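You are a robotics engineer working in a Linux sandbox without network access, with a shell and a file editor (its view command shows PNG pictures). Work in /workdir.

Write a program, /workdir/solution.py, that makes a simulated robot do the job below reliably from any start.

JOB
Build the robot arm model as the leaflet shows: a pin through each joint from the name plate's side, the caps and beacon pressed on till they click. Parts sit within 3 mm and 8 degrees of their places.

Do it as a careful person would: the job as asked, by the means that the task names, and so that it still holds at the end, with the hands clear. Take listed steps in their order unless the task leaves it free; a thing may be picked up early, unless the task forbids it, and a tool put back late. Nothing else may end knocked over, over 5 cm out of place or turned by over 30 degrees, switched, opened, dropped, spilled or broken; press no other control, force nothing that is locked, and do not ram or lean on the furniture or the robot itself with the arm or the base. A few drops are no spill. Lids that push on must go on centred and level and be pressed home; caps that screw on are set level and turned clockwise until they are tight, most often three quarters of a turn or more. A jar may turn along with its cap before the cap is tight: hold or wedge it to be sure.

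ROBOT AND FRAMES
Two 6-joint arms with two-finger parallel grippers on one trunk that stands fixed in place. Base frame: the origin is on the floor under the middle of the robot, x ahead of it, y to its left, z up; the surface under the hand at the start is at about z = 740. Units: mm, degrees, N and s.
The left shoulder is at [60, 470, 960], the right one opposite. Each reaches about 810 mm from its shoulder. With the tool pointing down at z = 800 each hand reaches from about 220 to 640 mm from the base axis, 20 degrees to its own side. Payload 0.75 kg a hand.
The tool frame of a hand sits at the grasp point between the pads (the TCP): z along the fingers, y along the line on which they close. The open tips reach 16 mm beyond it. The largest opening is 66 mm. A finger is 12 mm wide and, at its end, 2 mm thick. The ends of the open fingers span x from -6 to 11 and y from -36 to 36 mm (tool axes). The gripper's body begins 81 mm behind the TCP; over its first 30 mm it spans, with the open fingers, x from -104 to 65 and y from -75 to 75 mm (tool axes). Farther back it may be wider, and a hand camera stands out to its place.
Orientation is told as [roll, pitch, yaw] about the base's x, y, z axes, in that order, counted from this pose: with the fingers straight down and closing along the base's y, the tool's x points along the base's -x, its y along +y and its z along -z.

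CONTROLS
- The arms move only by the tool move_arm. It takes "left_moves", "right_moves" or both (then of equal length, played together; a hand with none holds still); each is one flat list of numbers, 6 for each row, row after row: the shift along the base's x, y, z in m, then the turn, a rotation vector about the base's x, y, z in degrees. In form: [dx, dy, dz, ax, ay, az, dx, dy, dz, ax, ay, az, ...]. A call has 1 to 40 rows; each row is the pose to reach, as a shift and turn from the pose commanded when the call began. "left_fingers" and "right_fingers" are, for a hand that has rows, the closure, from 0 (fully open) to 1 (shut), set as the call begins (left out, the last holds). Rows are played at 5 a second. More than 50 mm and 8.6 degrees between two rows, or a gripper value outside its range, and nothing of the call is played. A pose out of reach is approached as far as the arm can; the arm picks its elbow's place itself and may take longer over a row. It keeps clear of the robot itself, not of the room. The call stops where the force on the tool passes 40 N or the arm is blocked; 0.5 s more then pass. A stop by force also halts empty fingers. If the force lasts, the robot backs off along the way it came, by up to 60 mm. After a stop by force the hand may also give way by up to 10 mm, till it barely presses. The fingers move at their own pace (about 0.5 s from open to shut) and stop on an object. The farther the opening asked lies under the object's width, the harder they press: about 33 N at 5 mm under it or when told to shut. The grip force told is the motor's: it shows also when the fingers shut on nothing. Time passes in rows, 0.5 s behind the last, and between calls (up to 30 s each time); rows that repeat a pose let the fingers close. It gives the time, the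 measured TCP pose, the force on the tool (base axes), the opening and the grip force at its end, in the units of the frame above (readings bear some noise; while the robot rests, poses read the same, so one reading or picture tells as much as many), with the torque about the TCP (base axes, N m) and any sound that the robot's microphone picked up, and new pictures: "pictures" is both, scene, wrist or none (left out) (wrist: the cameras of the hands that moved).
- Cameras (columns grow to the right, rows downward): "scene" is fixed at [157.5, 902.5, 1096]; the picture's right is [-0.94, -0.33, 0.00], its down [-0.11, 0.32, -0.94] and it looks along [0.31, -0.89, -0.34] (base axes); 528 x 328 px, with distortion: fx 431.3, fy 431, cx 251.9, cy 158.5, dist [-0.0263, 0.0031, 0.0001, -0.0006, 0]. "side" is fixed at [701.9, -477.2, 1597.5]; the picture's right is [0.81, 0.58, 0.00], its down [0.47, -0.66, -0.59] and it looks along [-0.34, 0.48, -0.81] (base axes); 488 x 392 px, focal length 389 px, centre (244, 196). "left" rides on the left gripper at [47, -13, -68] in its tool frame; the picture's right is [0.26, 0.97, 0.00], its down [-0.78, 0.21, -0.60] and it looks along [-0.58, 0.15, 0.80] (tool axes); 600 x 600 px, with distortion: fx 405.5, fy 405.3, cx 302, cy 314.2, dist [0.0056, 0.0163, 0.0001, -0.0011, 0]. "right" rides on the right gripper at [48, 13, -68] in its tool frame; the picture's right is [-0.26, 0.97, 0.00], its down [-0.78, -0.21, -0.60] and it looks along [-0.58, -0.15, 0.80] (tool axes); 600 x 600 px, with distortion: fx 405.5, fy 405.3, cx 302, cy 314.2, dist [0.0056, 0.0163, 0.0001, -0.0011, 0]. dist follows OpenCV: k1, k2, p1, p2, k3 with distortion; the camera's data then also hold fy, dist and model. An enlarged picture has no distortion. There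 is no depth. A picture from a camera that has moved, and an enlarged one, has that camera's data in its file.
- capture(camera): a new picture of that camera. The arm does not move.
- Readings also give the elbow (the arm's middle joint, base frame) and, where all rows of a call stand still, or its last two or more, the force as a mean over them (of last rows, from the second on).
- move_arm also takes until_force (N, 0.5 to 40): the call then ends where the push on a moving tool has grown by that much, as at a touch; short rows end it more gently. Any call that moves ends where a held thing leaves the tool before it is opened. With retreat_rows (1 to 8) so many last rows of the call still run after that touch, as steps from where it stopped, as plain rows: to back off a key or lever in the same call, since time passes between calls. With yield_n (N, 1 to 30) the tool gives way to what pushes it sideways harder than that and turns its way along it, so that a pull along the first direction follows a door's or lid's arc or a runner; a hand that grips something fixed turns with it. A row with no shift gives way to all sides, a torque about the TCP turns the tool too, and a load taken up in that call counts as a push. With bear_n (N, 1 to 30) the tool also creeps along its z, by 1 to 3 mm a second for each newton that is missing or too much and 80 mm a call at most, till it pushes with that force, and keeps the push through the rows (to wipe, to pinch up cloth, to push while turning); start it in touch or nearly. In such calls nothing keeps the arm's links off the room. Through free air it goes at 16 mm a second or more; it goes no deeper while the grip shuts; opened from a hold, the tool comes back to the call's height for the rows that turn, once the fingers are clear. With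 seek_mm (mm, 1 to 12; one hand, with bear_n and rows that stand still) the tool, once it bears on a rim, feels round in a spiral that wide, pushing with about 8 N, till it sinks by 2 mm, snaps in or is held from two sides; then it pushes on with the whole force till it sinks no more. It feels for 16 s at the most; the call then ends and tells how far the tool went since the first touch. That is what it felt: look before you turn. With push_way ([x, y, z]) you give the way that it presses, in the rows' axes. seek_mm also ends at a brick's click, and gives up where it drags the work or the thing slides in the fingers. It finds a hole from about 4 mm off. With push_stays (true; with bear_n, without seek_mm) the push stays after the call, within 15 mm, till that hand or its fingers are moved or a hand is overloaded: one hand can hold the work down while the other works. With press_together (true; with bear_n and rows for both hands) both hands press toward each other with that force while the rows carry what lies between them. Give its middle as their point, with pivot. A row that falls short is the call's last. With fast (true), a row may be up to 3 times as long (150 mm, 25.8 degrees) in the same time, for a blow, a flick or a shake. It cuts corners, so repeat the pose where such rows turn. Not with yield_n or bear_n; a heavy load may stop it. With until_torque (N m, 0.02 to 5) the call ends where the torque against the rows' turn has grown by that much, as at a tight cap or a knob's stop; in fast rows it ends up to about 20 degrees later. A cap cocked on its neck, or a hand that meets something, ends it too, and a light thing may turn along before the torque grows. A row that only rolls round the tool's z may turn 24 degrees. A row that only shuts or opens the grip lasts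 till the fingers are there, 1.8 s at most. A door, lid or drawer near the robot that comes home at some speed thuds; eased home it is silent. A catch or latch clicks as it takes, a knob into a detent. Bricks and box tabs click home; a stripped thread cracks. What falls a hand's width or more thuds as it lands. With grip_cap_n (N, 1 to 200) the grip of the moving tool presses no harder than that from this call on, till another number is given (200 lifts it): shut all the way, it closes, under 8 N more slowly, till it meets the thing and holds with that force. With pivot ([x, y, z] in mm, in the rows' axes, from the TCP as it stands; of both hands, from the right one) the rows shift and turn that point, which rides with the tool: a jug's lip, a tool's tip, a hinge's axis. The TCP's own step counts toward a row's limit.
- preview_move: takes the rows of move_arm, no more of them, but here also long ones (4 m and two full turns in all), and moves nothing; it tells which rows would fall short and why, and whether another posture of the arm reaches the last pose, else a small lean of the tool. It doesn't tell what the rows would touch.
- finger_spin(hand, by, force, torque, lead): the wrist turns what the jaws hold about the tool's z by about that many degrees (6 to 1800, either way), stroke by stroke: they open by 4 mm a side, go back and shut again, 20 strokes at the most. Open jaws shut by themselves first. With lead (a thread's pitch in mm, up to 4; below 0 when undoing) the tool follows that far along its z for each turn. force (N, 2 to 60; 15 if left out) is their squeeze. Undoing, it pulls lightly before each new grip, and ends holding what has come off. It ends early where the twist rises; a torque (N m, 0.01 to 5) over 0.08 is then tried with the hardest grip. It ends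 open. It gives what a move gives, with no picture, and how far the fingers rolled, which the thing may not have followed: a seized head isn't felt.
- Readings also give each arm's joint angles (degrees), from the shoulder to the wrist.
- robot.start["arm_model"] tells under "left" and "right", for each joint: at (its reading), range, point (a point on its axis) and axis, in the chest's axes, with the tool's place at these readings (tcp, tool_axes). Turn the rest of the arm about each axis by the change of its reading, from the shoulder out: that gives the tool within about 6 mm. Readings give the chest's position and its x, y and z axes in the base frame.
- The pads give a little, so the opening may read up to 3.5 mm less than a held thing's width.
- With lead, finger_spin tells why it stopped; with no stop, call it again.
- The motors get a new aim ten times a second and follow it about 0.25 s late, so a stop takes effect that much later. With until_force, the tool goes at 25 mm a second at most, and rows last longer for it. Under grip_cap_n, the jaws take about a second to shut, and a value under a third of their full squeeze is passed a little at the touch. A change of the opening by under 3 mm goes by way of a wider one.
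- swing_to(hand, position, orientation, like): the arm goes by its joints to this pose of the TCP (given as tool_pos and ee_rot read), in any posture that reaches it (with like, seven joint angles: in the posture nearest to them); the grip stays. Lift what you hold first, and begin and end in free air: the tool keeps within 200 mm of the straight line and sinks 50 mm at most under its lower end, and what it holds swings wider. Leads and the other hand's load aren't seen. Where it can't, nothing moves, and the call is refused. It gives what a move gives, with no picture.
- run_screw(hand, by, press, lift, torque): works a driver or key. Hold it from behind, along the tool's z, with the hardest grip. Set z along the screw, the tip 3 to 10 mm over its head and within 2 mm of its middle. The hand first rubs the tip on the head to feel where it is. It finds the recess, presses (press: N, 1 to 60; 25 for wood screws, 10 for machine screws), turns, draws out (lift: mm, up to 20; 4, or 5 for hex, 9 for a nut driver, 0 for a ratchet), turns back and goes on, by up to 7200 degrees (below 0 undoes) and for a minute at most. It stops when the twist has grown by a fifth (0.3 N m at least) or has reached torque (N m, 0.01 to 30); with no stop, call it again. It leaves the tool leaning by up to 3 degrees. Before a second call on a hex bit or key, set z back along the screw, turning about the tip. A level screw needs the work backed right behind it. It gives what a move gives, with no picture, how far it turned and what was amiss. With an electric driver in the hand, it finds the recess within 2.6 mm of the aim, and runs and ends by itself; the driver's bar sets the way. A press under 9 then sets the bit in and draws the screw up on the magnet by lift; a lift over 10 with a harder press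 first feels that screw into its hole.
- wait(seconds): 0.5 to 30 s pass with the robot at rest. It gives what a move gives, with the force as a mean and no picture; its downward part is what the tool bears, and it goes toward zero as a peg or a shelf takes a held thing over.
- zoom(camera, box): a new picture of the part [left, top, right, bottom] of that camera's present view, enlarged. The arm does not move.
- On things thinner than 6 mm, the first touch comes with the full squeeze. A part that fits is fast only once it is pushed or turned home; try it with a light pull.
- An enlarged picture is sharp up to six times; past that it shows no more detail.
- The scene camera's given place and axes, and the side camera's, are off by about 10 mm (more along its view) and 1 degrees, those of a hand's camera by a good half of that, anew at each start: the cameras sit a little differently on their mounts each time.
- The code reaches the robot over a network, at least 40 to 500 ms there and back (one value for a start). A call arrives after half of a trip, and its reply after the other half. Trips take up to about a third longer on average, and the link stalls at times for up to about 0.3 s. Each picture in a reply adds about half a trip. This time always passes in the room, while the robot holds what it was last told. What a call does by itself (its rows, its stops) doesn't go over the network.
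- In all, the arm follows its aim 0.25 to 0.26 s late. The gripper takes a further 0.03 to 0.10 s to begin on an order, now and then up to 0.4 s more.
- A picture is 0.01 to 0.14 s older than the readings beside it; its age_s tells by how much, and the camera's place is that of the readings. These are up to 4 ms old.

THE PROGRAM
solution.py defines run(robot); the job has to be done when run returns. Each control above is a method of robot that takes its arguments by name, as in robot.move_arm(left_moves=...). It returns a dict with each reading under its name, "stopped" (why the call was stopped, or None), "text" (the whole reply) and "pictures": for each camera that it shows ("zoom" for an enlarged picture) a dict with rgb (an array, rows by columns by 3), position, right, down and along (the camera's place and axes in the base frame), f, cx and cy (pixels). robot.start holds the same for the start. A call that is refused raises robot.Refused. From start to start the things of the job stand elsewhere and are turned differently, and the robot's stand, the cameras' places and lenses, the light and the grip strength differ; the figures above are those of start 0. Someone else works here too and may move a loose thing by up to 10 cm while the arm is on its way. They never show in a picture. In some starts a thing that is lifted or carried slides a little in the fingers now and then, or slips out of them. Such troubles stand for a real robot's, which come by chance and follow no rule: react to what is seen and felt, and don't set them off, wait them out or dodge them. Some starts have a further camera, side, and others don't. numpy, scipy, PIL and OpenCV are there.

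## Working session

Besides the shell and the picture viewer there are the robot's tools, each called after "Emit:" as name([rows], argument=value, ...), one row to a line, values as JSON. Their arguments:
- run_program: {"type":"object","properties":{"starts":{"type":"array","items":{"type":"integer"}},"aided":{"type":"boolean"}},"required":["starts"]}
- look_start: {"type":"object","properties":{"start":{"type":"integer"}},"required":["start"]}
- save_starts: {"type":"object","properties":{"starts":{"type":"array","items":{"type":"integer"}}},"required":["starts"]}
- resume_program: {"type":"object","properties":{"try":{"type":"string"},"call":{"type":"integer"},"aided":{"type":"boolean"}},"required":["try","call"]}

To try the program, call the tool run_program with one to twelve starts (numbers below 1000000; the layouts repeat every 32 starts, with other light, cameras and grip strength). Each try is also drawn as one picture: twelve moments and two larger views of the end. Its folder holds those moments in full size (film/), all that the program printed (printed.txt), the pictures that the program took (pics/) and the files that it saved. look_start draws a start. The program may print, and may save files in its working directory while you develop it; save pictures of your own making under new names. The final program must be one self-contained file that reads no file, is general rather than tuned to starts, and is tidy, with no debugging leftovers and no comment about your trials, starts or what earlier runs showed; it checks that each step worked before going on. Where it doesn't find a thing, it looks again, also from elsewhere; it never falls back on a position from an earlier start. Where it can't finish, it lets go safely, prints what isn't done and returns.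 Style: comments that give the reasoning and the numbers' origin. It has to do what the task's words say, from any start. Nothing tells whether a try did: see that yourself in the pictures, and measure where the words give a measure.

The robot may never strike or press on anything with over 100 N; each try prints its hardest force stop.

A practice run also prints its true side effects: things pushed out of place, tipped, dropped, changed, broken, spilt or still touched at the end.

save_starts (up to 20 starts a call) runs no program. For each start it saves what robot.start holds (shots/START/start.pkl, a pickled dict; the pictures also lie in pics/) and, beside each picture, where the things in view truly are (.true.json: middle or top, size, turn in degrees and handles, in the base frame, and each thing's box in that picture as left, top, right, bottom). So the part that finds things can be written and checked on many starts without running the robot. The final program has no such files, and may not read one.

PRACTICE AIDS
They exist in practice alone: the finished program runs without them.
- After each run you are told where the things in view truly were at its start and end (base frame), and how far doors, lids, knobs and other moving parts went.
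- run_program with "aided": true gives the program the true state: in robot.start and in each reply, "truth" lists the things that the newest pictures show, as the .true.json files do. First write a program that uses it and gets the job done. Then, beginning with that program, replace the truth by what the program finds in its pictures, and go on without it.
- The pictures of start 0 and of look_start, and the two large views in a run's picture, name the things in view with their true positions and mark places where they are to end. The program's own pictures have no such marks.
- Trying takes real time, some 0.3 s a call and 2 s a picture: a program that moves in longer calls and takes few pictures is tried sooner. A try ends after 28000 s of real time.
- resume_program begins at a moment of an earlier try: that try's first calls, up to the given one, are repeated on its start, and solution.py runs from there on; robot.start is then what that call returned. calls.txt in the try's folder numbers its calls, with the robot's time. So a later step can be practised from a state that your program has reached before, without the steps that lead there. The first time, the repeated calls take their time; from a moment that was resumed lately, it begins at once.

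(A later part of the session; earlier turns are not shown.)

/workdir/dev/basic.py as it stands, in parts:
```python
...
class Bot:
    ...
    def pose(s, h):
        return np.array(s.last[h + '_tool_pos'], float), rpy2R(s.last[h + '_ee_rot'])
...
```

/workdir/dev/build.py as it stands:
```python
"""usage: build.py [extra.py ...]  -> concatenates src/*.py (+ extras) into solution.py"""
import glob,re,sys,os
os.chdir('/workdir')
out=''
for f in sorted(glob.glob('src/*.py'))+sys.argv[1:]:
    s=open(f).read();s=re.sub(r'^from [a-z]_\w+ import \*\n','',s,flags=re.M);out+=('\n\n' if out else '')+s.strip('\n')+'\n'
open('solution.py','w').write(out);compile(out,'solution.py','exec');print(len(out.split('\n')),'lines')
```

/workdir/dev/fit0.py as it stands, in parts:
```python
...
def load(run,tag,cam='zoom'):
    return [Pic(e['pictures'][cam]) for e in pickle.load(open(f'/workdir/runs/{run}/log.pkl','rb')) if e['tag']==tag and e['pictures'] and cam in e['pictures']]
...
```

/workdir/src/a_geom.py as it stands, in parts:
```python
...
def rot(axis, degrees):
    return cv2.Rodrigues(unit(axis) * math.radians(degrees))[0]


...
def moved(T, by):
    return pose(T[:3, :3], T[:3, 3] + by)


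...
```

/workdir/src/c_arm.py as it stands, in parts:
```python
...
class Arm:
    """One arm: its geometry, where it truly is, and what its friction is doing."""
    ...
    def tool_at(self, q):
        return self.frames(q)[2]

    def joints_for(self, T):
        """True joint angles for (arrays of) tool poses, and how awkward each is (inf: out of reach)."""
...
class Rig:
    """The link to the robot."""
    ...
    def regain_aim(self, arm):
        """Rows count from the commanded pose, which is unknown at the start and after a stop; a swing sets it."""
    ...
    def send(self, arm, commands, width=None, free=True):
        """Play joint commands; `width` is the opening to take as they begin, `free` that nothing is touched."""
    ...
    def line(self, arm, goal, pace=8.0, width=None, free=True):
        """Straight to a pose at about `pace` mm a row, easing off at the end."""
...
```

```bash
cd /workdir; cat runs/013*/out.txt
```

```text
l [ 0.  0. -1.]  [0.6 z2.1 0.3d] [0.8 z0.5 0.2d] | [1.4 z-2.1 0.1d] [1.2 z-2.1 0.2d] [0.8 z-0.6 0.2d] [0.4 z-0.4 0.1d] | [1.7 z2.2 0.3d] [0.5 z-0.6 0.6d] [0.9 z1.8 0.3d]
l [ 0.  0. -1.]  [0.7 z-0.4 0.2d] [0.4 z0.4 0.4d] | [1.3 z-3.1 0.3d] [1.3 z-0.9 0.3d] [0.3 z1.5 0.2d] [1.1 z0.3 0.4d] | [0.8 z0.2 0.2d] [0.8 z0.6 0.4d] [0.9 z-0.1 0.2d]
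l [ 0.  0. -1.]  [1.1 z1.3 0.2d] [2.1 z3.7 0.3d] | [1.1 z0.2 0.5d] [1.4 z-0.9 0.3d] [1.3 z-0.9 0.4d] [0.5 z-0.3 0.5d] | [1.0 z-1.5 0.1d] [0.8 z1.3 0.5d] [0.3 z1.7 0.4d]
l [ 0.  0. -1.]  [1.5 z-0.3 0.4d] [0.9 z0.9 0.2d] | [0.5 z-0.6 0.4d] [0.5 z-0.8 0.4d] [0.8 z-1.3 0.3d] [1.3 z1.4 0.2d] | [1.2 z0.2 0.5d] [0.2 z1.8 0.3d] [1.1 z-1.2 0.3d]
l [0.8 0.6 0. ]  [1.7 z-0.7 0.4d] [1.4 z-0.3 0.2d] | [0.6 z0.5 0.3d] [1.0 z0.8 0.5d] [0.7 z-0.6 0.4d] [1.6 z-1.0 0.4d] | [1.9 z-1.6 0.1d] [1.2 z-1.0 0.1d] [0.4 z0.4 0.4d]
l [-0.6 -0.8  0. ]  [0.8 z-0.7 0.5d] [1.3 z-1.2 0.1d] | [1.7 z-0.6 0.5d] [0.9 z-0.4 0.1d] [0.4 z0.3 0.1d] [1.1 z0.8 0.3d] | [1.3 z-1.3 0.2d] [1.0 z0.1 0.2d] [0.4 z0.0 0.4d]
l [-0.6 -0.8  0. ]  [1.6 z-1.1 0.4d] [0.2 z0.1 0.3d] | [2.4 z-2.4 0.2d] [1.6 z1.5 0.4d] [0.5 z0.4 0.4d] [1.6 z-1.2 0.5d] | [0.9 z-0.5 0.4d] [0.2 z0.2 0.2d] [0.8 z0.8 0.2d]
l [0.2 1.  0. ]  [0.6 z0.6 0.4d] [0.8 z-0.7 0.5d] | [0.6 z-0.4 1.0d] [0.2 z-0.1 0.2d] [0.9 z0.4 0.2d] [0.5 z-0.4 0.3d] | [1.3 z-0.3 0.2d] [0.4 z0.2 0.3d] [1.4 z0.9 0.3d]
l [0.2 1.  0. ]  [1.2 z1.1 0.4d] [1.0 z-1.0 0.3d] | [1.0 z-0.9 0.4d] [0.8 z-0.7 0.3d] [0.5 z-0.5 0.3d] [1.0 z1.0 0.5d] | [0.4 z-0.4 0.3d] [0.7 z0.6 0.2d] [0.8 z0.6 0.2d]
[[ 0.01  0.21 -0.25  0.18  0.05  0.17]
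 [-0.13 -0.1   0.17  0.08  0.19  0.03]]
r [ 0.  0. -1.]  [0.3 z0.3 0.3d] [0.2 z0.6 0.1d] | [0.8 z-0.8 0.2d] [2.7 z-0.5 0.6d] [0.5 z-1.2 0.3d] [0.8 z-1.2 0.6d] | [1.4 z-1.0 0.5d] [1.1 z-0.2 0.4d] [0.9 z0.3 0.2d]
r [ 0.  0. -1.]  [1.0 z-0.7 0.4d] [0.5 z1.3 0.2d] | [1.2 z0.6 0.5d] [0.4 z-0.7 0.3d] [0.9 z-1.6 0.3d] [1.5 z-1.7 0.3d] | [0.7 z0.2 0.6d] [0.5 z-0.3 0.3d] [2.7 z2.6 0.4d]
r [ 0.  0. -1.]  [2.7 z-2.1 0.7d] [1.6 z-2.2 0.3d] | [0.8 z-0.9 0.2d] [0.9 z0.5 0.2d] [1.4 z-0.0 0.6d] [0.5 z1.0 0.4d] | [0.3 z2.0 0.4d] [0.4 z0.0 0.4d] [0.1 z0.5 0.4d]
l [ 0.  0. -1.]  [1.0 z-0.6 0.4d] [0.5 z0.2 0.4d] | [0.9 z-1.9 0.3d] [1.9 z1.8 0.2d] [0.9 z0.6 0.6d] [1.5 z1.6 1.0d] | [0.6 z-0.7 0.3d] [0.7 z1.1 0.5d] [2.0 z-1.4 0.4d]
l [ 0.  0. -1.]  [1.1 z0.8 0.1d] [0.5 z-0.9 0.0d] | [0.6 z-1.4 0.0d] [0.4 z-1.1 0.2d] [1.3 z0.9 0.3d] [0.0 z0.7 0.3d] | [1.6 z1.5 0.3d] [1.3 z2.9 0.1d] [0.9 z-1.9 0.2d]
l [ 0.  0. -1.]  [0.9 z1.4 0.3d] [1.0 z1.4 0.2d] | [1.5 z-1.8 0.4d] [2.1 z-1.8 0.5d] [1.0 z0.8 0.3d] [0.3 z0.5 0.4d] | [0.9 z2.1 0.3d] [0.9 z0.8 0.2d] [0.8 z0.9 0.7d]
l [ 0.  0. -1.]  [1.3 z1.2 0.1d] [0.4 z-0.9 0.2d] | [0.7 z-1.6 0.3d] [0.6 z-1.7 0.1d] [0.6 z-0.9 0.3d] [0.7 z-0.5 0.4d] | [0.9 z-0.4 0.5d] [0.2 z1.5 0.3d] [0.7 z-0.0 0.1d]
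l [0.8 0.6 0. ]  [0.2 z0.2 0.2d] [1.2 z1.2 0.1d] | [0.7 z0.6 0.2d] [1.1 z-0.9 0.5d] [0.4 z0.4 0.4d] [1.0 z0.7 0.5d] | [1.9 z0.9 0.2d] [1.1 z-1.1 0.1d] [0.6 z-0.6 0.2d]
l [-0.6 -0.8  0. ]  [0.5 z0.3 0.2d] [0.7 z-0.5 0.1d] | [0.3 z-0.2 0.1d] [0.8 z0.6 0.4d] [2.9 z-2.2 0.4d] [1.7 z-1.5 0.1d] | [1.2 z-0.7 0.2d] [1.5 z1.5 0.2d] [1.0 z0.3 0.4d]
l [-0.6 -0.8  0. ]  [2.0 z-1.6 0.3d] [2.7 z2.7 0.3d] | [1.9 z1.8 0.4d] [0.2 z-0.1 0.5d] [1.4 z0.0 0.4d] [0.6 z-0.5 0.4d] | [0.8 z-0.8 0.2d] [1.1 z0.9 0.2d] [0.9 z0.6 0.4d]
l [0.2 1.  0. ]  [2.8 z2.6 0.2d] [1.1 z0.8 0.2d] | [1.2 z0.9 0.4d] [0.3 z-0.3 0.3d] [0.4 z-0.4 0.1d] [0.7 z-0.4 0.1d] | [1.5 z1.5 0.3d] [4.3 z3.2 0.7d] [1.3 z-0.5 0.1d]
l [0.2 1.  0. ]  [0.9 z-0.7 0.4d] [1.5 z-0.8 0.3d] | [1.2 z-0.3 0.4d] [1.1 z0.7 0.2d] [0.5 z-0.5 0.4d] [0.3 z0.0 0.3d] | [0.8 z0.4 0.3d] [0.3 z0.3 0.2d] [1.4 z1.4 0.4d]
[[ 0.02  0.17  0.02 -0.17 -0.16  0.08]
 [-0.04  0.12  0.02 -0.15  0.08  0.01]]
r [ 0.  0. -1.]  [1.0 z-0.1 0.4d] [0.6 z0.7 0.3d] | [0.6 z-0.2 0.4d] [0.7 z-0.4 0.3d] [0.8 z-0.6 0.3d] [0.8 z-0.7 0.3d] | [1.0 z0.4 0.5d] [0.9 z-1.3 0.4d] [0.5 z-0.4 0.3d]
r [ 0.  0. -1.]  [0.8 z-0.4 0.4d] [0.9 z-0.1 0.2d] | [0.3 z-0.5 0.3d] [0.3 z-0.4 0.2d] [0.1 z-0.6 0.2d] [0.9 z-1.5 0.4d] | [2.0 z-1.4 0.5d] [0.4 z-1.0 0.1d] [1.5 z2.1 0.4d]
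r [ 0.  0. -1.]  [1.2 z-0.5 0.2d] [0.4 z1.8 0.2d] | [0.3 z-2.3 0.2d] [0.5 z-0.2 0.1d] [0.3 z0.6 0.2d] [0.8 z0.3 0.4d] | [0.9 z2.8 0.3d] [0.4 z0.7 0.3d] [0.1 z-0.2 0.4d]
```

```bash
cd /workdir && cat > dev/x1.py <<'E'
import pickle
def run(robot):
    rig=Rig(robot);rng=np.random.default_rng(0);L=[]
    for a in rig.arms: rig.regain_aim(a)
    D=np.diag([-1.,1,-1])
    for a in rig.arms: rig.line(a,pose(D,(330,330*a.side,1020)),30)
    a=rig.left;T=pose(rot(Z,-30)@rot(Y,-10)@D,(440,120,870));rig.line(a,T,25);q0=a.joints_for(T)[0]
    note=rig.note
    def n2(r): rig.last=r;return note(r)
    rig.note=n2
    def go(tag,qs):
        rig.send(a,qs,free=False);r=rig.last;L.append((tag,np.array(qs),a.reading.copy(),r.get('left_mean force',r['left_contact_force']),r['left_torque']))
    ik=lambda p:a.joints_for(moved(T,p))[0]
    for k in range(14):
        s=rng.uniform(-1.5,1.5,3)*(k>4);go('desc',[ik(s+[0,0,z]) for z in (40,40,40,30,22,16,12,8,4,0,0,0)])
    B=np.array([.7,3,-1.6,1,1,1])
    for k in range(14):
        q=ik(rng.uniform(-1.5,1.5,3)*(k>4));go('loop',[q-B,q-B,q-B,q-B*.3,q,q,q])
    for k in range(10):
        q=ik(rng.uniform(-1.5,1.5,3));go('loopbig',[q-B,q-B,q-B,q,q,q])
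    B=np.array([.5,.5,0,.8,.8,.8]);q0=a.reading-[0,1.2,.3,0,0,0]
    for k in range(16):
        q=q0+rng.uniform(-1,1,6)*[.15,0,0,.3,.3,0]*(k>4);go('wrist',[q-B,q-B,q,q,q])
    B=np.array([0,1,0,0,0,0])
    for k in range(16):
        q=q0+rng.uniform(-1,1,6)*[0,0,0,.3,.3,0]*(k>5);go('shd',[q-B,q,q,q])
    pickle.dump(L,open('log.pkl','wb'))
E
python dev/build.py dev/x1.py; cat > dev/g5.py <<'E'
import sys,pickle,glob;sys.path.insert(0,'/workdir/src')
from c_arm import *
np.set_printoptions(precision=2,suppress=True,linewidth=200)
L=pickle.load(open(sorted(glob.glob('/workdir/runs/*/log.pkl'))[-1],'rb'));a=Arm('left')
for tag in dict.fromkeys(l[0] for l in L):
    S=[l for l in L if l[0]==tag];print(tag)
    print(np.array([np.r_[l[2]-l[1][-1],rot(Z,-l[2][0])@(a.tool_at(l[2])-a.tool_at(l[1][-1]))[:3,3],(rot(Z,-l[2][0])@l[3])[0]] for l in S]).T)
E
```

```text
683 lines
```

Emit:
run_program(starts=[1], aided=true)

```text
start 1: the program ran to its end; ended at 174 s after 75 calls; force stops 0; side effects: none; picture: runs/014_start1/film.png
truly, at the start (base frame, mm): model base middle [331.0, -27.0, 760.0], turned 57.0 degrees; pale green base ring middle [267.0, 161.0, 745.0], turned 71.0 degrees; green shoulder middle [493.0, -9.0, 769.0], turned 179.0 degrees; model motor middle [539.0, -343.0, 754.0], turned 82.0 degrees; cream upper arm middle [421.0, 286.0, 753.0], turned -109.0 degrees; green forearm middle [614.0, 206.0, 761.0], turned -86.0 degrees; steel counterweight middle [621.0, 57.0, 747.0], turned 124.0 degrees; cream gripper head middle [426.0, 438.0, 753.0], turned 127.0 degrees; orange finger middle [465.0, 144.0, 774.0], turned -91.0 degrees; orange finger middle [518.0, 143.0, 774.0], turned -91.0 degrees; black joint pin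 middle [384.0, -211.0, 757.0], turned -88.0 degrees; black joint pin middle [386.0, -259.0, 757.0], turned -88.0 degrees; black joint pin middle [388.0, -307.0, 757.0], turned -88.0 degrees; yellow cube middle [544.0, -118.0, 751.0], turned 131.0 degrees; green name plate middle [415.0, -360.0, 761.0], turned 2.0 degrees; blue pin cap middle [441.0, -208.0, 757.0], turned -88.0 degrees
truly, at the end (base frame, mm): model base middle [331.0, -27.0, 760.0], turned 57.0 degrees; pale green base ring middle [267.0, 161.0, 745.0], turned 71.0 degrees; green shoulder middle [493.0, -9.0, 769.0], turned 179.0 degrees; model motor middle [539.0, -343.0, 754.0], turned 82.0 degrees; cream upper arm middle [421.0, 286.0, 753.0], turned -109.0 degrees; green forearm middle [614.0, 206.0, 761.0], turned -86.0 degrees; steel counterweight middle [621.0, 57.0, 747.0], turned 124.0 degrees; cream gripper head middle [426.0, 438.0, 753.0], turned 127.0 degrees; orange finger middle [465.0, 144.0, 774.0], turned -91.0 degrees; orange finger middle [518.0, 143.0, 774.0], turned -91.0 degrees; black joint pin middle [384.0, -211.0, 757.0], turned -88.0 degrees; black joint pin middle [386.0, -259.0, 757.0], turned -88.0 degrees; black joint pin middle [388.0, -307.0, 757.0], turned -88.0 degrees; yellow cube middle [544.0, -118.0, 751.0], turned 131.0 degrees; green name plate middle [415.0, -360.0, 761.0], turned 2.0 degrees; blue pin cap middle [441.0, -208.0, 757.0], turned -88.0 degrees
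```

```bash
cd /workdir; python dev/g5.py
```

```text
desc
[[-0.    0.01  0.07  0.1   0.08  0.12  0.03  0.   -0.05 -0.03  0.13  0.02  0.11  0.07]
 [ 0.33  0.44  0.45  0.22  0.45  0.21  0.3   0.29  0.29  0.27  0.33  0.2   0.38  0.45]
 [-0.11 -0.27 -0.22  0.02 -0.42  0.07 -0.17 -0.29 -0.15 -0.26 -0.06  0.15 -0.39 -0.36]
 [-0.09 -0.15 -0.19 -0.18 -0.2  -0.21 -0.2  -0.18 -0.17 -0.15 -0.18 -0.17 -0.18 -0.19]
 [ 0.38  0.51  0.4   0.33  0.5   0.26  0.48  0.56  0.4   0.48  0.26  0.22  0.51  0.44]
 [ 0.25  0.27  0.36  0.27  0.32  0.34  0.14  0.11  0.24  0.06  0.23  0.2   0.23  0.18]
 [-1.26 -0.98 -0.91 -1.62 -0.13 -1.66 -1.22 -0.76 -1.   -0.64 -1.11 -1.92 -0.27 -0.27]
 [-0.24 -0.25  0.09  0.39  0.15  0.53 -0.3  -0.47 -0.89 -0.69  0.65 -0.27  0.49  0.16]
 [-2.6  -2.8  -3.1  -2.3  -2.1  -2.42 -2.09 -1.34 -2.09 -1.35 -2.79 -2.72 -1.69 -2.36]
 [ 1.45  1.1   1.47  1.39  1.28  1.6   1.37  1.62  1.38  1.78  1.41  1.51  1.4   1.58]]
loop
[[-0.06 -0.07 -0.22 -0.1   0.04  0.   -0.08 -0.06 -0.18 -0.19 -0.16 -0.12 -0.12 -0.02]
 [ 0.25  0.    0.18  0.37  0.16  0.1   0.44  0.33  0.28 -0.01  0.24  0.16  0.02  0.54]
 [ 0.71  0.97  1.16  0.77  1.22  0.9   0.4   0.53  0.46  1.02  0.83  1.06  1.05  0.38]
 [-0.2  -0.21 -0.18 -0.09 -0.29 -0.41 -0.21 -0.2  -0.11 -0.13 -0.03  0.04 -0.14 -0.16]
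 [-0.06 -0.1  -0.42 -0.3  -0.67 -0.25  0.18  0.05  0.17 -0.32 -0.19 -0.46 -0.42  0.22]
 [-0.16 -0.06 -0.26 -0.16 -0.09 -0.08  0.14 -0.05 -0.11 -0.11 -0.17 -0.08 -0.27 -0.16]
 [-4.12 -5.06 -5.29 -3.85 -4.74 -4.34 -3.59 -3.66 -3.57 -4.52 -4.33 -4.56 -4.41 -3.75]
 [-1.17 -1.22 -2.58 -1.17 -0.51 -1.21 -1.33 -1.14 -1.91 -2.1  -1.58 -0.98 -1.54 -0.67]
 [-6.   -5.2  -7.6  -7.3  -7.6  -5.65 -6.26 -5.91 -5.09 -5.18 -6.49 -6.88 -5.58 -7.06]
 [-7.3  -7.66 -7.9  -7.96 -7.67 -5.85 -7.83 -7.76 -8.   -7.37 -7.75 -7.73 -6.83 -7.61]]
loopbig
[[-0.14 -0.08 -0.07 -0.03  0.04 -0.11 -0.07 -0.01 -0.18 -0.07]
 [ 0.21  0.21  0.3   0.5   0.31  0.29  0.15  0.46  0.05  0.2 ]
 [ 0.83  0.92  0.66  0.3   0.59  0.56  0.66  0.3   0.8   0.9 ]
 [-0.32 -0.35 -0.45 -0.3  -0.38 -0.16 -0.26 -0.38 -0.17 -0.29]
 [-0.09 -0.23 -0.15  0.32  0.06  0.24  0.16  0.18 -0.11 -0.28]
 [-0.24 -0.2  -0.12 -0.09 -0.03 -0.13 -0.05  0.01 -0.39  0.2 ]
 [-4.62 -4.67 -3.66 -3.6  -4.01 -4.38 -4.45 -3.01 -4.11 -4.36]
 [-2.18 -1.75 -1.93 -1.13 -0.78 -1.45 -1.41 -1.23 -2.12 -1.48]
 [-6.33 -6.78 -6.14 -6.37 -6.06 -5.7  -5.   -5.89 -4.65 -6.45]
 [-6.78 -7.33 -7.22 -6.92 -6.94 -7.32 -6.92 -7.49 -7.24 -6.76]]
wrist
[[ -0.07  -0.16  -0.05  -0.08  -0.    -0.06  -0.07  -0.02  -0.26  -0.03  -0.14  -0.23   0.01   0.05  -0.03  -0.11]
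 [  1.39   1.3    1.33   1.28   1.3    1.26   1.27   1.25   1.26   1.21   1.18   1.16   1.17   1.15   1.17   1.16]
 [  0.16   0.29   0.31   0.31   0.29   0.33   0.28   0.33   0.3    0.36   0.41   0.41   0.37   0.38   0.33   0.29]
 [ -0.09  -0.14  -0.12  -0.32  -0.11  -0.32  -0.45  -0.35   0.08  -0.2   -0.05  -0.    -0.35  -0.15  -0.13  -0.27]
 [ -0.23  -0.23  -0.19   0.02  -0.14   0.04  -0.38  -0.2   -0.17  -0.34  -0.25   0.08  -0.35  -0.12   0.1   -0.21]
 [  0.04   0.01  -0.39   0.15   0.22   0.14   0.14   0.23  -0.37   0.11  -0.13  -0.14   0.12   0.26  -0.05  -0.2 ]
 [ -2.36  -2.9   -3.19  -3.84  -3.26  -4.02  -2.32  -3.19  -3.06  -2.82  -3.28  -4.36  -2.71  -3.56  -4.06  -2.72]
 [ -0.88  -1.86  -0.86  -1.63  -0.36  -1.5   -1.96  -1.22  -2.14  -0.91  -1.41  -2.04  -1.01   0.03  -0.59  -1.83]
 [-13.24 -13.05 -13.44 -13.15 -13.13 -13.09 -12.74 -12.86 -12.81 -12.64 -12.61 -12.57 -12.26 -12.33 -12.25 -11.81]
 [  4.06   3.12   2.44   0.96   1.89  -2.47   4.01   0.83   1.47   2.5    0.75  -1.38   1.3   -1.3   -2.92   1.93]]
shd
[[  0.02   0.01   0.03   0.07   0.07  -0.02  -0.    -0.     0.     0.01   0.02   0.03  -0.09  -0.08  -0.08  -0.08]
 [  1.14   1.12   1.1    1.09   1.1    1.1    1.12   1.07   1.05   1.05   1.08   1.04   1.04   1.05   1.06   1.05]
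 [  0.33   0.37   0.4    0.51   0.41   0.32   0.31   0.4    0.4    0.4    0.38   0.41   0.38   0.31   0.28   0.23]
 [ -0.33  -0.09  -0.22  -0.03  -0.1   -0.05  -0.03   0.17  -0.12  -0.08  -0.15  -0.11  -0.01   0.15   0.12   0.17]
 [ -0.08  -0.13  -0.12  -0.02  -0.04   0.01  -0.05  -0.23  -0.15   0.07  -0.11  -0.08   0.1   -0.06   0.08   0.15]
 [  0.35   0.23   0.32   0.34   0.26   0.11   0.1    0.06   0.21   0.24   0.31   0.22   0.12  -0.06  -0.19  -0.17]
 [ -3.4   -3.39  -3.6   -4.51  -3.94  -3.54  -3.35  -3.17  -3.36  -4.15  -3.45  -3.66  -4.11  -3.17  -3.51  -3.45]
 [ -0.78  -0.22  -0.42   0.52   0.36  -0.36  -0.09   0.47  -0.34  -0.1   -0.29  -0.05  -0.84  -0.34  -0.34  -0.24]
 [-11.94 -11.94 -11.94 -12.43 -12.03 -11.54 -11.7  -11.59 -11.42 -11.55 -11.63 -11.48 -11.43 -11.03 -11.   -10.73]
 [  4.65   2.27   2.73   0.3   -3.13   2.2    1.53   1.77  -0.71   2.09   0.92   2.86  -2.79  -1.02  -4.43  -0.55]]
```

```bash
cd /workdir && ls -la . src dev runs | head -120 && cat src/a_geom.py
```

```text
.:
total 72
drwxr-xr-x  8 agent agent  4096 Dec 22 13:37 .
drwxr-xr-x 22 root  root   4096 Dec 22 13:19 ..
drwxr-xr-x  2 agent agent  4096 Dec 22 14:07 dev
drwxr-xr-x  2 agent agent  4096 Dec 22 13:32 pics
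drwxr-xr-x 21 agent agent  4096 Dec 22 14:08 runs
drwxr-xr-x 34 agent agent  4096 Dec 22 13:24 shots
-rw-r--r--  1 agent agent 33865 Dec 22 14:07 solution.py
drwxr-xr-x  2 agent agent  4096 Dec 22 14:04 src
drwxr-xr-x  3 agent agent  4096 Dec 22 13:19 start0

dev:
total 112
drwxr-xr-x 2 agent agent 4096 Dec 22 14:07 .
drwxr-xr-x 8 agent agent 4096 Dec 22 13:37 ..
-rw-r--r-- 1 agent agent 5685 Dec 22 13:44 basic.py
-rw-r--r-- 1 agent agent  425 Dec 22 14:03 build.py
-rw-r--r-- 1 agent agent 1204 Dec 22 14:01 c1.py
-rw-r--r-- 1 agent agent  854 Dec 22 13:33 f1.py
-rw-r--r-- 1 agent agent  594 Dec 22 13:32 f2.py
-rw-r--r-- 1 agent agent 3228 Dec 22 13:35 f3.py
-rw-r--r-- 1 agent agent  454 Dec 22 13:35 f4.py
-rw-r--r-- 1 agent agent 1750 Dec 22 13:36 f5.py
-rw-r--r-- 1 agent agent 1690 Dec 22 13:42 f6.py
-rw-r--r-- 1 agent agent 1096 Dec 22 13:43 f7.py
-rw-r--r-- 1 agent agent 5842 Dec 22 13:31 fit0.py
-rw-r--r-- 1 agent agent 1574 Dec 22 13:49 g1.py
-rw-r--r-- 1 agent agent 1260 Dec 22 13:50 g2.py
-rw-r--r-- 1 agent agent  455 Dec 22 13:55 g3.py
-rw-r--r-- 1 agent agent  998 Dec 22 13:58 g4.py
-rw-r--r-- 1 agent agent  458 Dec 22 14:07 g5.py
-rw-r--r-- 1 agent agent  931 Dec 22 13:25 mont.py
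-rw-r--r-- 1 agent agent 6046 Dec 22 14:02 shapes_fit.py
-rw-r--r-- 1 agent agent  263 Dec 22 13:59 t1.py
-rw-r--r-- 1 agent agent 1590 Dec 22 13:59 t2.py
-rw-r--r-- 1 agent agent 2472 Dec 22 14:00 t3.py
-rw-r--r-- 1 agent agent  998 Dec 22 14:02 t4.py
-rw-r--r-- 1 agent agent 1328 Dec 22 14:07 x1.py

runs:
total 84
drwxr-xr-x 21 agent agent 4096 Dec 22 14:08 .
drwxr-xr-x  8 agent agent 4096 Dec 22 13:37 ..
drwxr-xr-x  4 agent agent 4096 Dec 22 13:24 003_start0
drwxr-xr-x  4 agent agent 4096 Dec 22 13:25 004_start0
drwxr-xr-x  4 agent agent 4096 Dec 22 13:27 005_start0
drwxr-xr-x  4 agent agent 4096 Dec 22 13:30 006_start0
drwxr-xr-x  4 agent agent 4096 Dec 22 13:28 006_start12
drwxr-xr-x  4 agent agent 4096 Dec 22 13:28 006_start27
drwxr-xr-x  4 agent agent 4096 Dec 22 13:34 007_start0
drwxr-xr-x  4 agent agent 4096 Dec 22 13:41 008_start0
drwxr-xr-x  4 agent agent 4096 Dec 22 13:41 008_start2
drwxr-xr-x  4 agent agent 4096 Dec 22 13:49 009_start0
drwxr-xr-x  4 agent agent 4096 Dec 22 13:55 010_start0
drwxr-xr-x  4 agent agent 4096 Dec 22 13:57 011_start0
drwxr-xr-x  4 agent agent 4096 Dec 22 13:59 012_start1
drwxr-xr-x  4 agent agent 4096 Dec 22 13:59 012_start2
drwxr-xr-x  4 agent agent 4096 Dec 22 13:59 012_start3
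drwxr-xr-x  4 agent agent 4096 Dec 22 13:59 012_start5
drwxr-xr-x  4 agent agent 4096 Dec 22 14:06 013_start1
drwxr-xr-x  4 agent agent 4096 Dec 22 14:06 013_start2
drwxr-xr-x  4 agent agent 4096 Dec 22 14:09 014_start1

src:
total 48
drwxr-xr-x 2 agent agent  4096 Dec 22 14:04 .
drwxr-xr-x 8 agent agent  4096 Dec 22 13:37 ..
-rw-r--r-- 1 agent agent  8396 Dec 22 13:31 a_geom.py
-rw-r--r-- 1 agent agent 11036 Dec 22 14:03 b_parts.py
-rw-r--r-- 1 agent agent 13146 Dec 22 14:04 c_arm.py
import itertools
import math

import cv2
import numpy as np
from scipy.spatial import ConvexHull
from scipy.spatial.transform import Rotation

# ----------------------------------------------------------------------------
# Poses: 4 x 4 matrices in mm; angles are in degrees unless said otherwise.
# ----------------------------------------------------------------------------

X, Y, Z = np.eye(3)


def norm(v):
    return np.linalg.norm(v, axis=-1)


def unit(v):
    v = np.asarray(v, float)
    return v / np.maximum(norm(v), 1e-12)[..., None]


def rot(axis, degrees):
    return cv2.Rodrigues(unit(axis) * math.radians(degrees))[0]


def rotvec(R):
    return Rotation.from_matrix(R[:3, :3]).as_rotvec(degrees=True)


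def pose(R=None, p=(0, 0, 0)):
    T = np.eye(4)
    if R is not None:
        T[:3, :3] = R
    T[:3, 3] = p
    return T


def shift(x=0.0, y=0.0, z=0.0):
    return pose(p=(x, y, z))


def moved(T, by):
    return pose(T[:3, :3], T[:3, 3] + by)


def inv(T):
    return pose(T[:3, :3].T, -T[:3, :3].T @ T[:3, 3])


def apply(T, points):
    return np.asarray(points, float) @ T[:3, :3].T + T[:3, 3]


def turned_about(T, R, point):
    return pose(R @ T[:3, :3], R @ (T[:3, 3] - point) + point)


def angle(a, b):
    return math.degrees(math.acos(np.clip(unit(a) @ unit(b), -1, 1)))


def turn_onto(a, b):
    """The smallest rotation that takes direction a to direction b."""
    axis = np.cross(unit(a), unit(b))
    if norm(axis) < 1e-9:
        axis = np.cross(a, X if abs(unit(a)[0]) < 0.9 else Y)
    return rot(axis, angle(a, b))


def between(A, B, share):
    turn = rotvec(B[:3, :3] @ A[:3, :3].T)
    return pose(rot(turn, norm(turn) * share) @ A[:3, :3], A[:3, 3] + (B[:3, 3] - A[:3, 3]) * share)


def gap(A, B):
    """How far two poses are apart: (mm, degrees)."""
    return norm(A[:3, 3] - B[:3, 3]), norm(rotvec(A[:3, :3] @ B[:3, :3].T))


def heading(v):
    return math.degrees(math.atan2(v[1], v[0]))


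# ----------------------------------------------------------------------------
# Shapes: unions of convex solids.  They serve for fitting to pictures (edges),
# for telling what hides what (rays) and for keeping clear (distances).
# ----------------------------------------------------------------------------

def box(xs, ys, zs):
    """Corners of a box; a single number h stands for the span from -h to h."""
    spans = [(-s, s) if np.isscalar(s) else s for s in (xs, ys, zs)]
    return np.array(list(itertools.product(*spans)), float)


def arc(radius, start=0.0, end=350.0, centre=(0, 0), step=10.0):
    a = np.radians(np.linspace(start, end, round(abs(end - start) / step) + 1))
    return np.c_[np.cos(a), np.sin(a)] * radius + centre


def rounded(xs, ys, radius):
    (x0, x1), (y0, y1), r = xs, ys, radius
    corners = [(x1 - r, y1 - r), (x0 + r, y1 - r), (x0 + r, y0 + r), (x1 - r, y0 + r)]
    return np.vstack([arc(r, 90 * k, 90 * k + 90, c, 15) for k, c in enumerate(corners)])


def slab(outline_xy, z0, z1):
    return np.array([(x, y, z) for x, y in outline_xy for z in (z0, z1)], float)


def plate(outline_xz, y0, y1):
    return np.array([(x, y, z) for x, z in outline_xz for y in (y0, y1)], float)


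def lathed(profile, centre=(0, 0)):
    """A convex body turned about z from (radius, z) pairs."""
    return np.array([(x, y, z) for r, z in profile for x, y in arc(r, centre=centre)], float)


def fence(centre, inner, wall, zs):
    """Four walls round a rectangular hollow with the given half sizes."""
    (a, b), at = inner, np.r_[centre, 0]
    return [at + box(a + wall, (s * b, s * (b + wall)), zs) for s in (-1, 1)] + \
           [at + box((s * a, s * (a + wall)), b, zs) for s in (-1, 1)]


class Shape:
    """A union of convex solids, with the rims of its bores as (centre, outward axis, radius)."""

    def __init__(self, solids, bores=(), spacing=1.5):
        self.solids = [np.asarray(s, float) for s in solids]
        self.corners = np.vstack(self.solids)
        self.low, self.high = self.corners.min(0), self.corners.max(0)
        self.middle = (self.low + self.high) / 2
        self.radius = norm(self.corners - self.middle).max()
        self.planes, self.balls, samples = [], [], []
        for points in self.solids:
            hull = ConvexHull(points)
            faces = hull.equations
            self.planes.append(faces[np.unique(np.round(faces, 4) + 0.0, axis=0, return_index=True)[1]])
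            centre = (points.min(0) + points.max(0)) / 2
            self.balls.append((centre, norm(points - centre).max()))
            for i, k in np.argwhere(hull.neighbors > np.arange(len(faces))[:, None]):
                n1, n2 = faces[i, :3], faces[hull.neighbors[i, k], :3]
                if n1 @ n2 < 0.99995:
                    a, b = points[np.delete(hull.simplices[i], k)]
                    count = max(1, round(norm(b - a) / spacing))
                    along = (np.arange(count)[:, None] + 0.5) / count
                    samples.append(np.c_[a + (b - a) * along, np.tile(np.r_[unit(b - a), n1, n2], (count, 1))])
        p, d, n1, n2 = np.split(np.vstack(samples), 4, axis=1)
        # Where solids meet, a face may be covered: its edge is then an inner corner, or no edge at all.
        cos = (n1 * n2).sum(1)[:, None]
        in1, in2 = unit(n1 * cos - n2), unit(n2 * cos - n1)
        covered1 = self.distance(p + 0.05 * in1 + 0.01 * n1) < 0
        covered2 = self.distance(p + 0.05 * in2 + 0.01 * n2) < 0
        free = np.where(covered1[:, None], n2, n1)
        corner = self.distance(p - 0.1 * np.where(covered1[:, None], in2, in1) + 0.05 * free) < 0
        keep = ~(covered1 | covered2) | ((covered1 ^ covered2) & corner)
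        n1, n2 = np.where(covered1[:, None], -n1, n1), np.where(covered2[:, None], -n2, n2)
        samples = [np.c_[p, d, n1, n2, covered1 | covered2][keep]]
        for centre, axis, radius in bores:
            axis = np.asarray(axis, float)
            u = turn_onto(Z, axis)[:, :2].T
            spoke = arc(1, 0, 345, step=15) @ u
            samples.append(np.c_[centre + radius * spoke, np.cross(axis, spoke), np.tile(np.r_[axis, axis, 1], (24, 1))])
        self.edge, self.edge_way, self.face1, self.face2, hollow = np.split(np.vstack(samples), [3, 6, 9, 12], axis=1)
        self.hollow = hollow[:, 0] > 0
        self.sharp = self.hollow | ((self.face1 * self.face2).sum(1) < math.cos(math.radians(29)))

    def distance(self, points, within=np.inf):
        """Signed distance of points (a lower bound outside); solids farther than `within` are skipped."""
        out = np.full(len(points), float(min(within, 1e6)))
        for planes, (centre, radius) in zip(self.planes, self.balls):
            near = np.flatnonzero(((points - centre) ** 2).sum(1) < (radius + within) ** 2)
            if len(near):
                out[near] = np.minimum(out[near], (points[near] @ planes[:, :3].T + planes[:, 3]).max(1))
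        return out

    def hides(self, eye, points, grown=-0.03):
        """Which of the straight lines from the eye to the points pass through the shape."""
        rays = points - eye
        length2 = (rays ** 2).sum(1)
        hidden = np.zeros(len(points), bool)
        for planes, (centre, radius) in zip(self.planes, self.balls):
            share = np.clip(rays @ (centre - eye) / length2, 0, 1)
            near = np.flatnonzero(~hidden & (norm(eye + rays * share[:, None] - centre) < radius + 2 * max(grown, 0)))
            if len(near):
                start = planes[:, :3] @ eye + planes[:, 3] - grown
                rate = rays[near] @ planes[:, :3].T
                rate[np.abs(rate) < 1e-9] = 1e-9
                cross = -start / rate
                enter, leave = np.where(rate < 0, cross, 0).max(1), np.where(rate > 0, cross, 1).min(1)
                hidden[near] = np.maximum(enter, 0) < np.minimum(leave, 1)
        return hidden

    def visible_edges(self, eye):
        """Indices of the edge samples seen from the eye, and which of them are outlines."""
        look = unit(eye - self.edge)
        a, b = (self.face1 * look).sum(1), (self.face2 * look).sum(1)
        outline = ((a > 0) != (b > 0)) & ~self.hollow
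        # A face seen nearly edge-on has its two edges too close together to tell apart.
        index = np.flatnonzero(outline | (self.sharp & (np.minimum(a, b) > 0.06)))
        index = index[~self.hides(eye, self.edge[index])]
        return index, outline[index]
```

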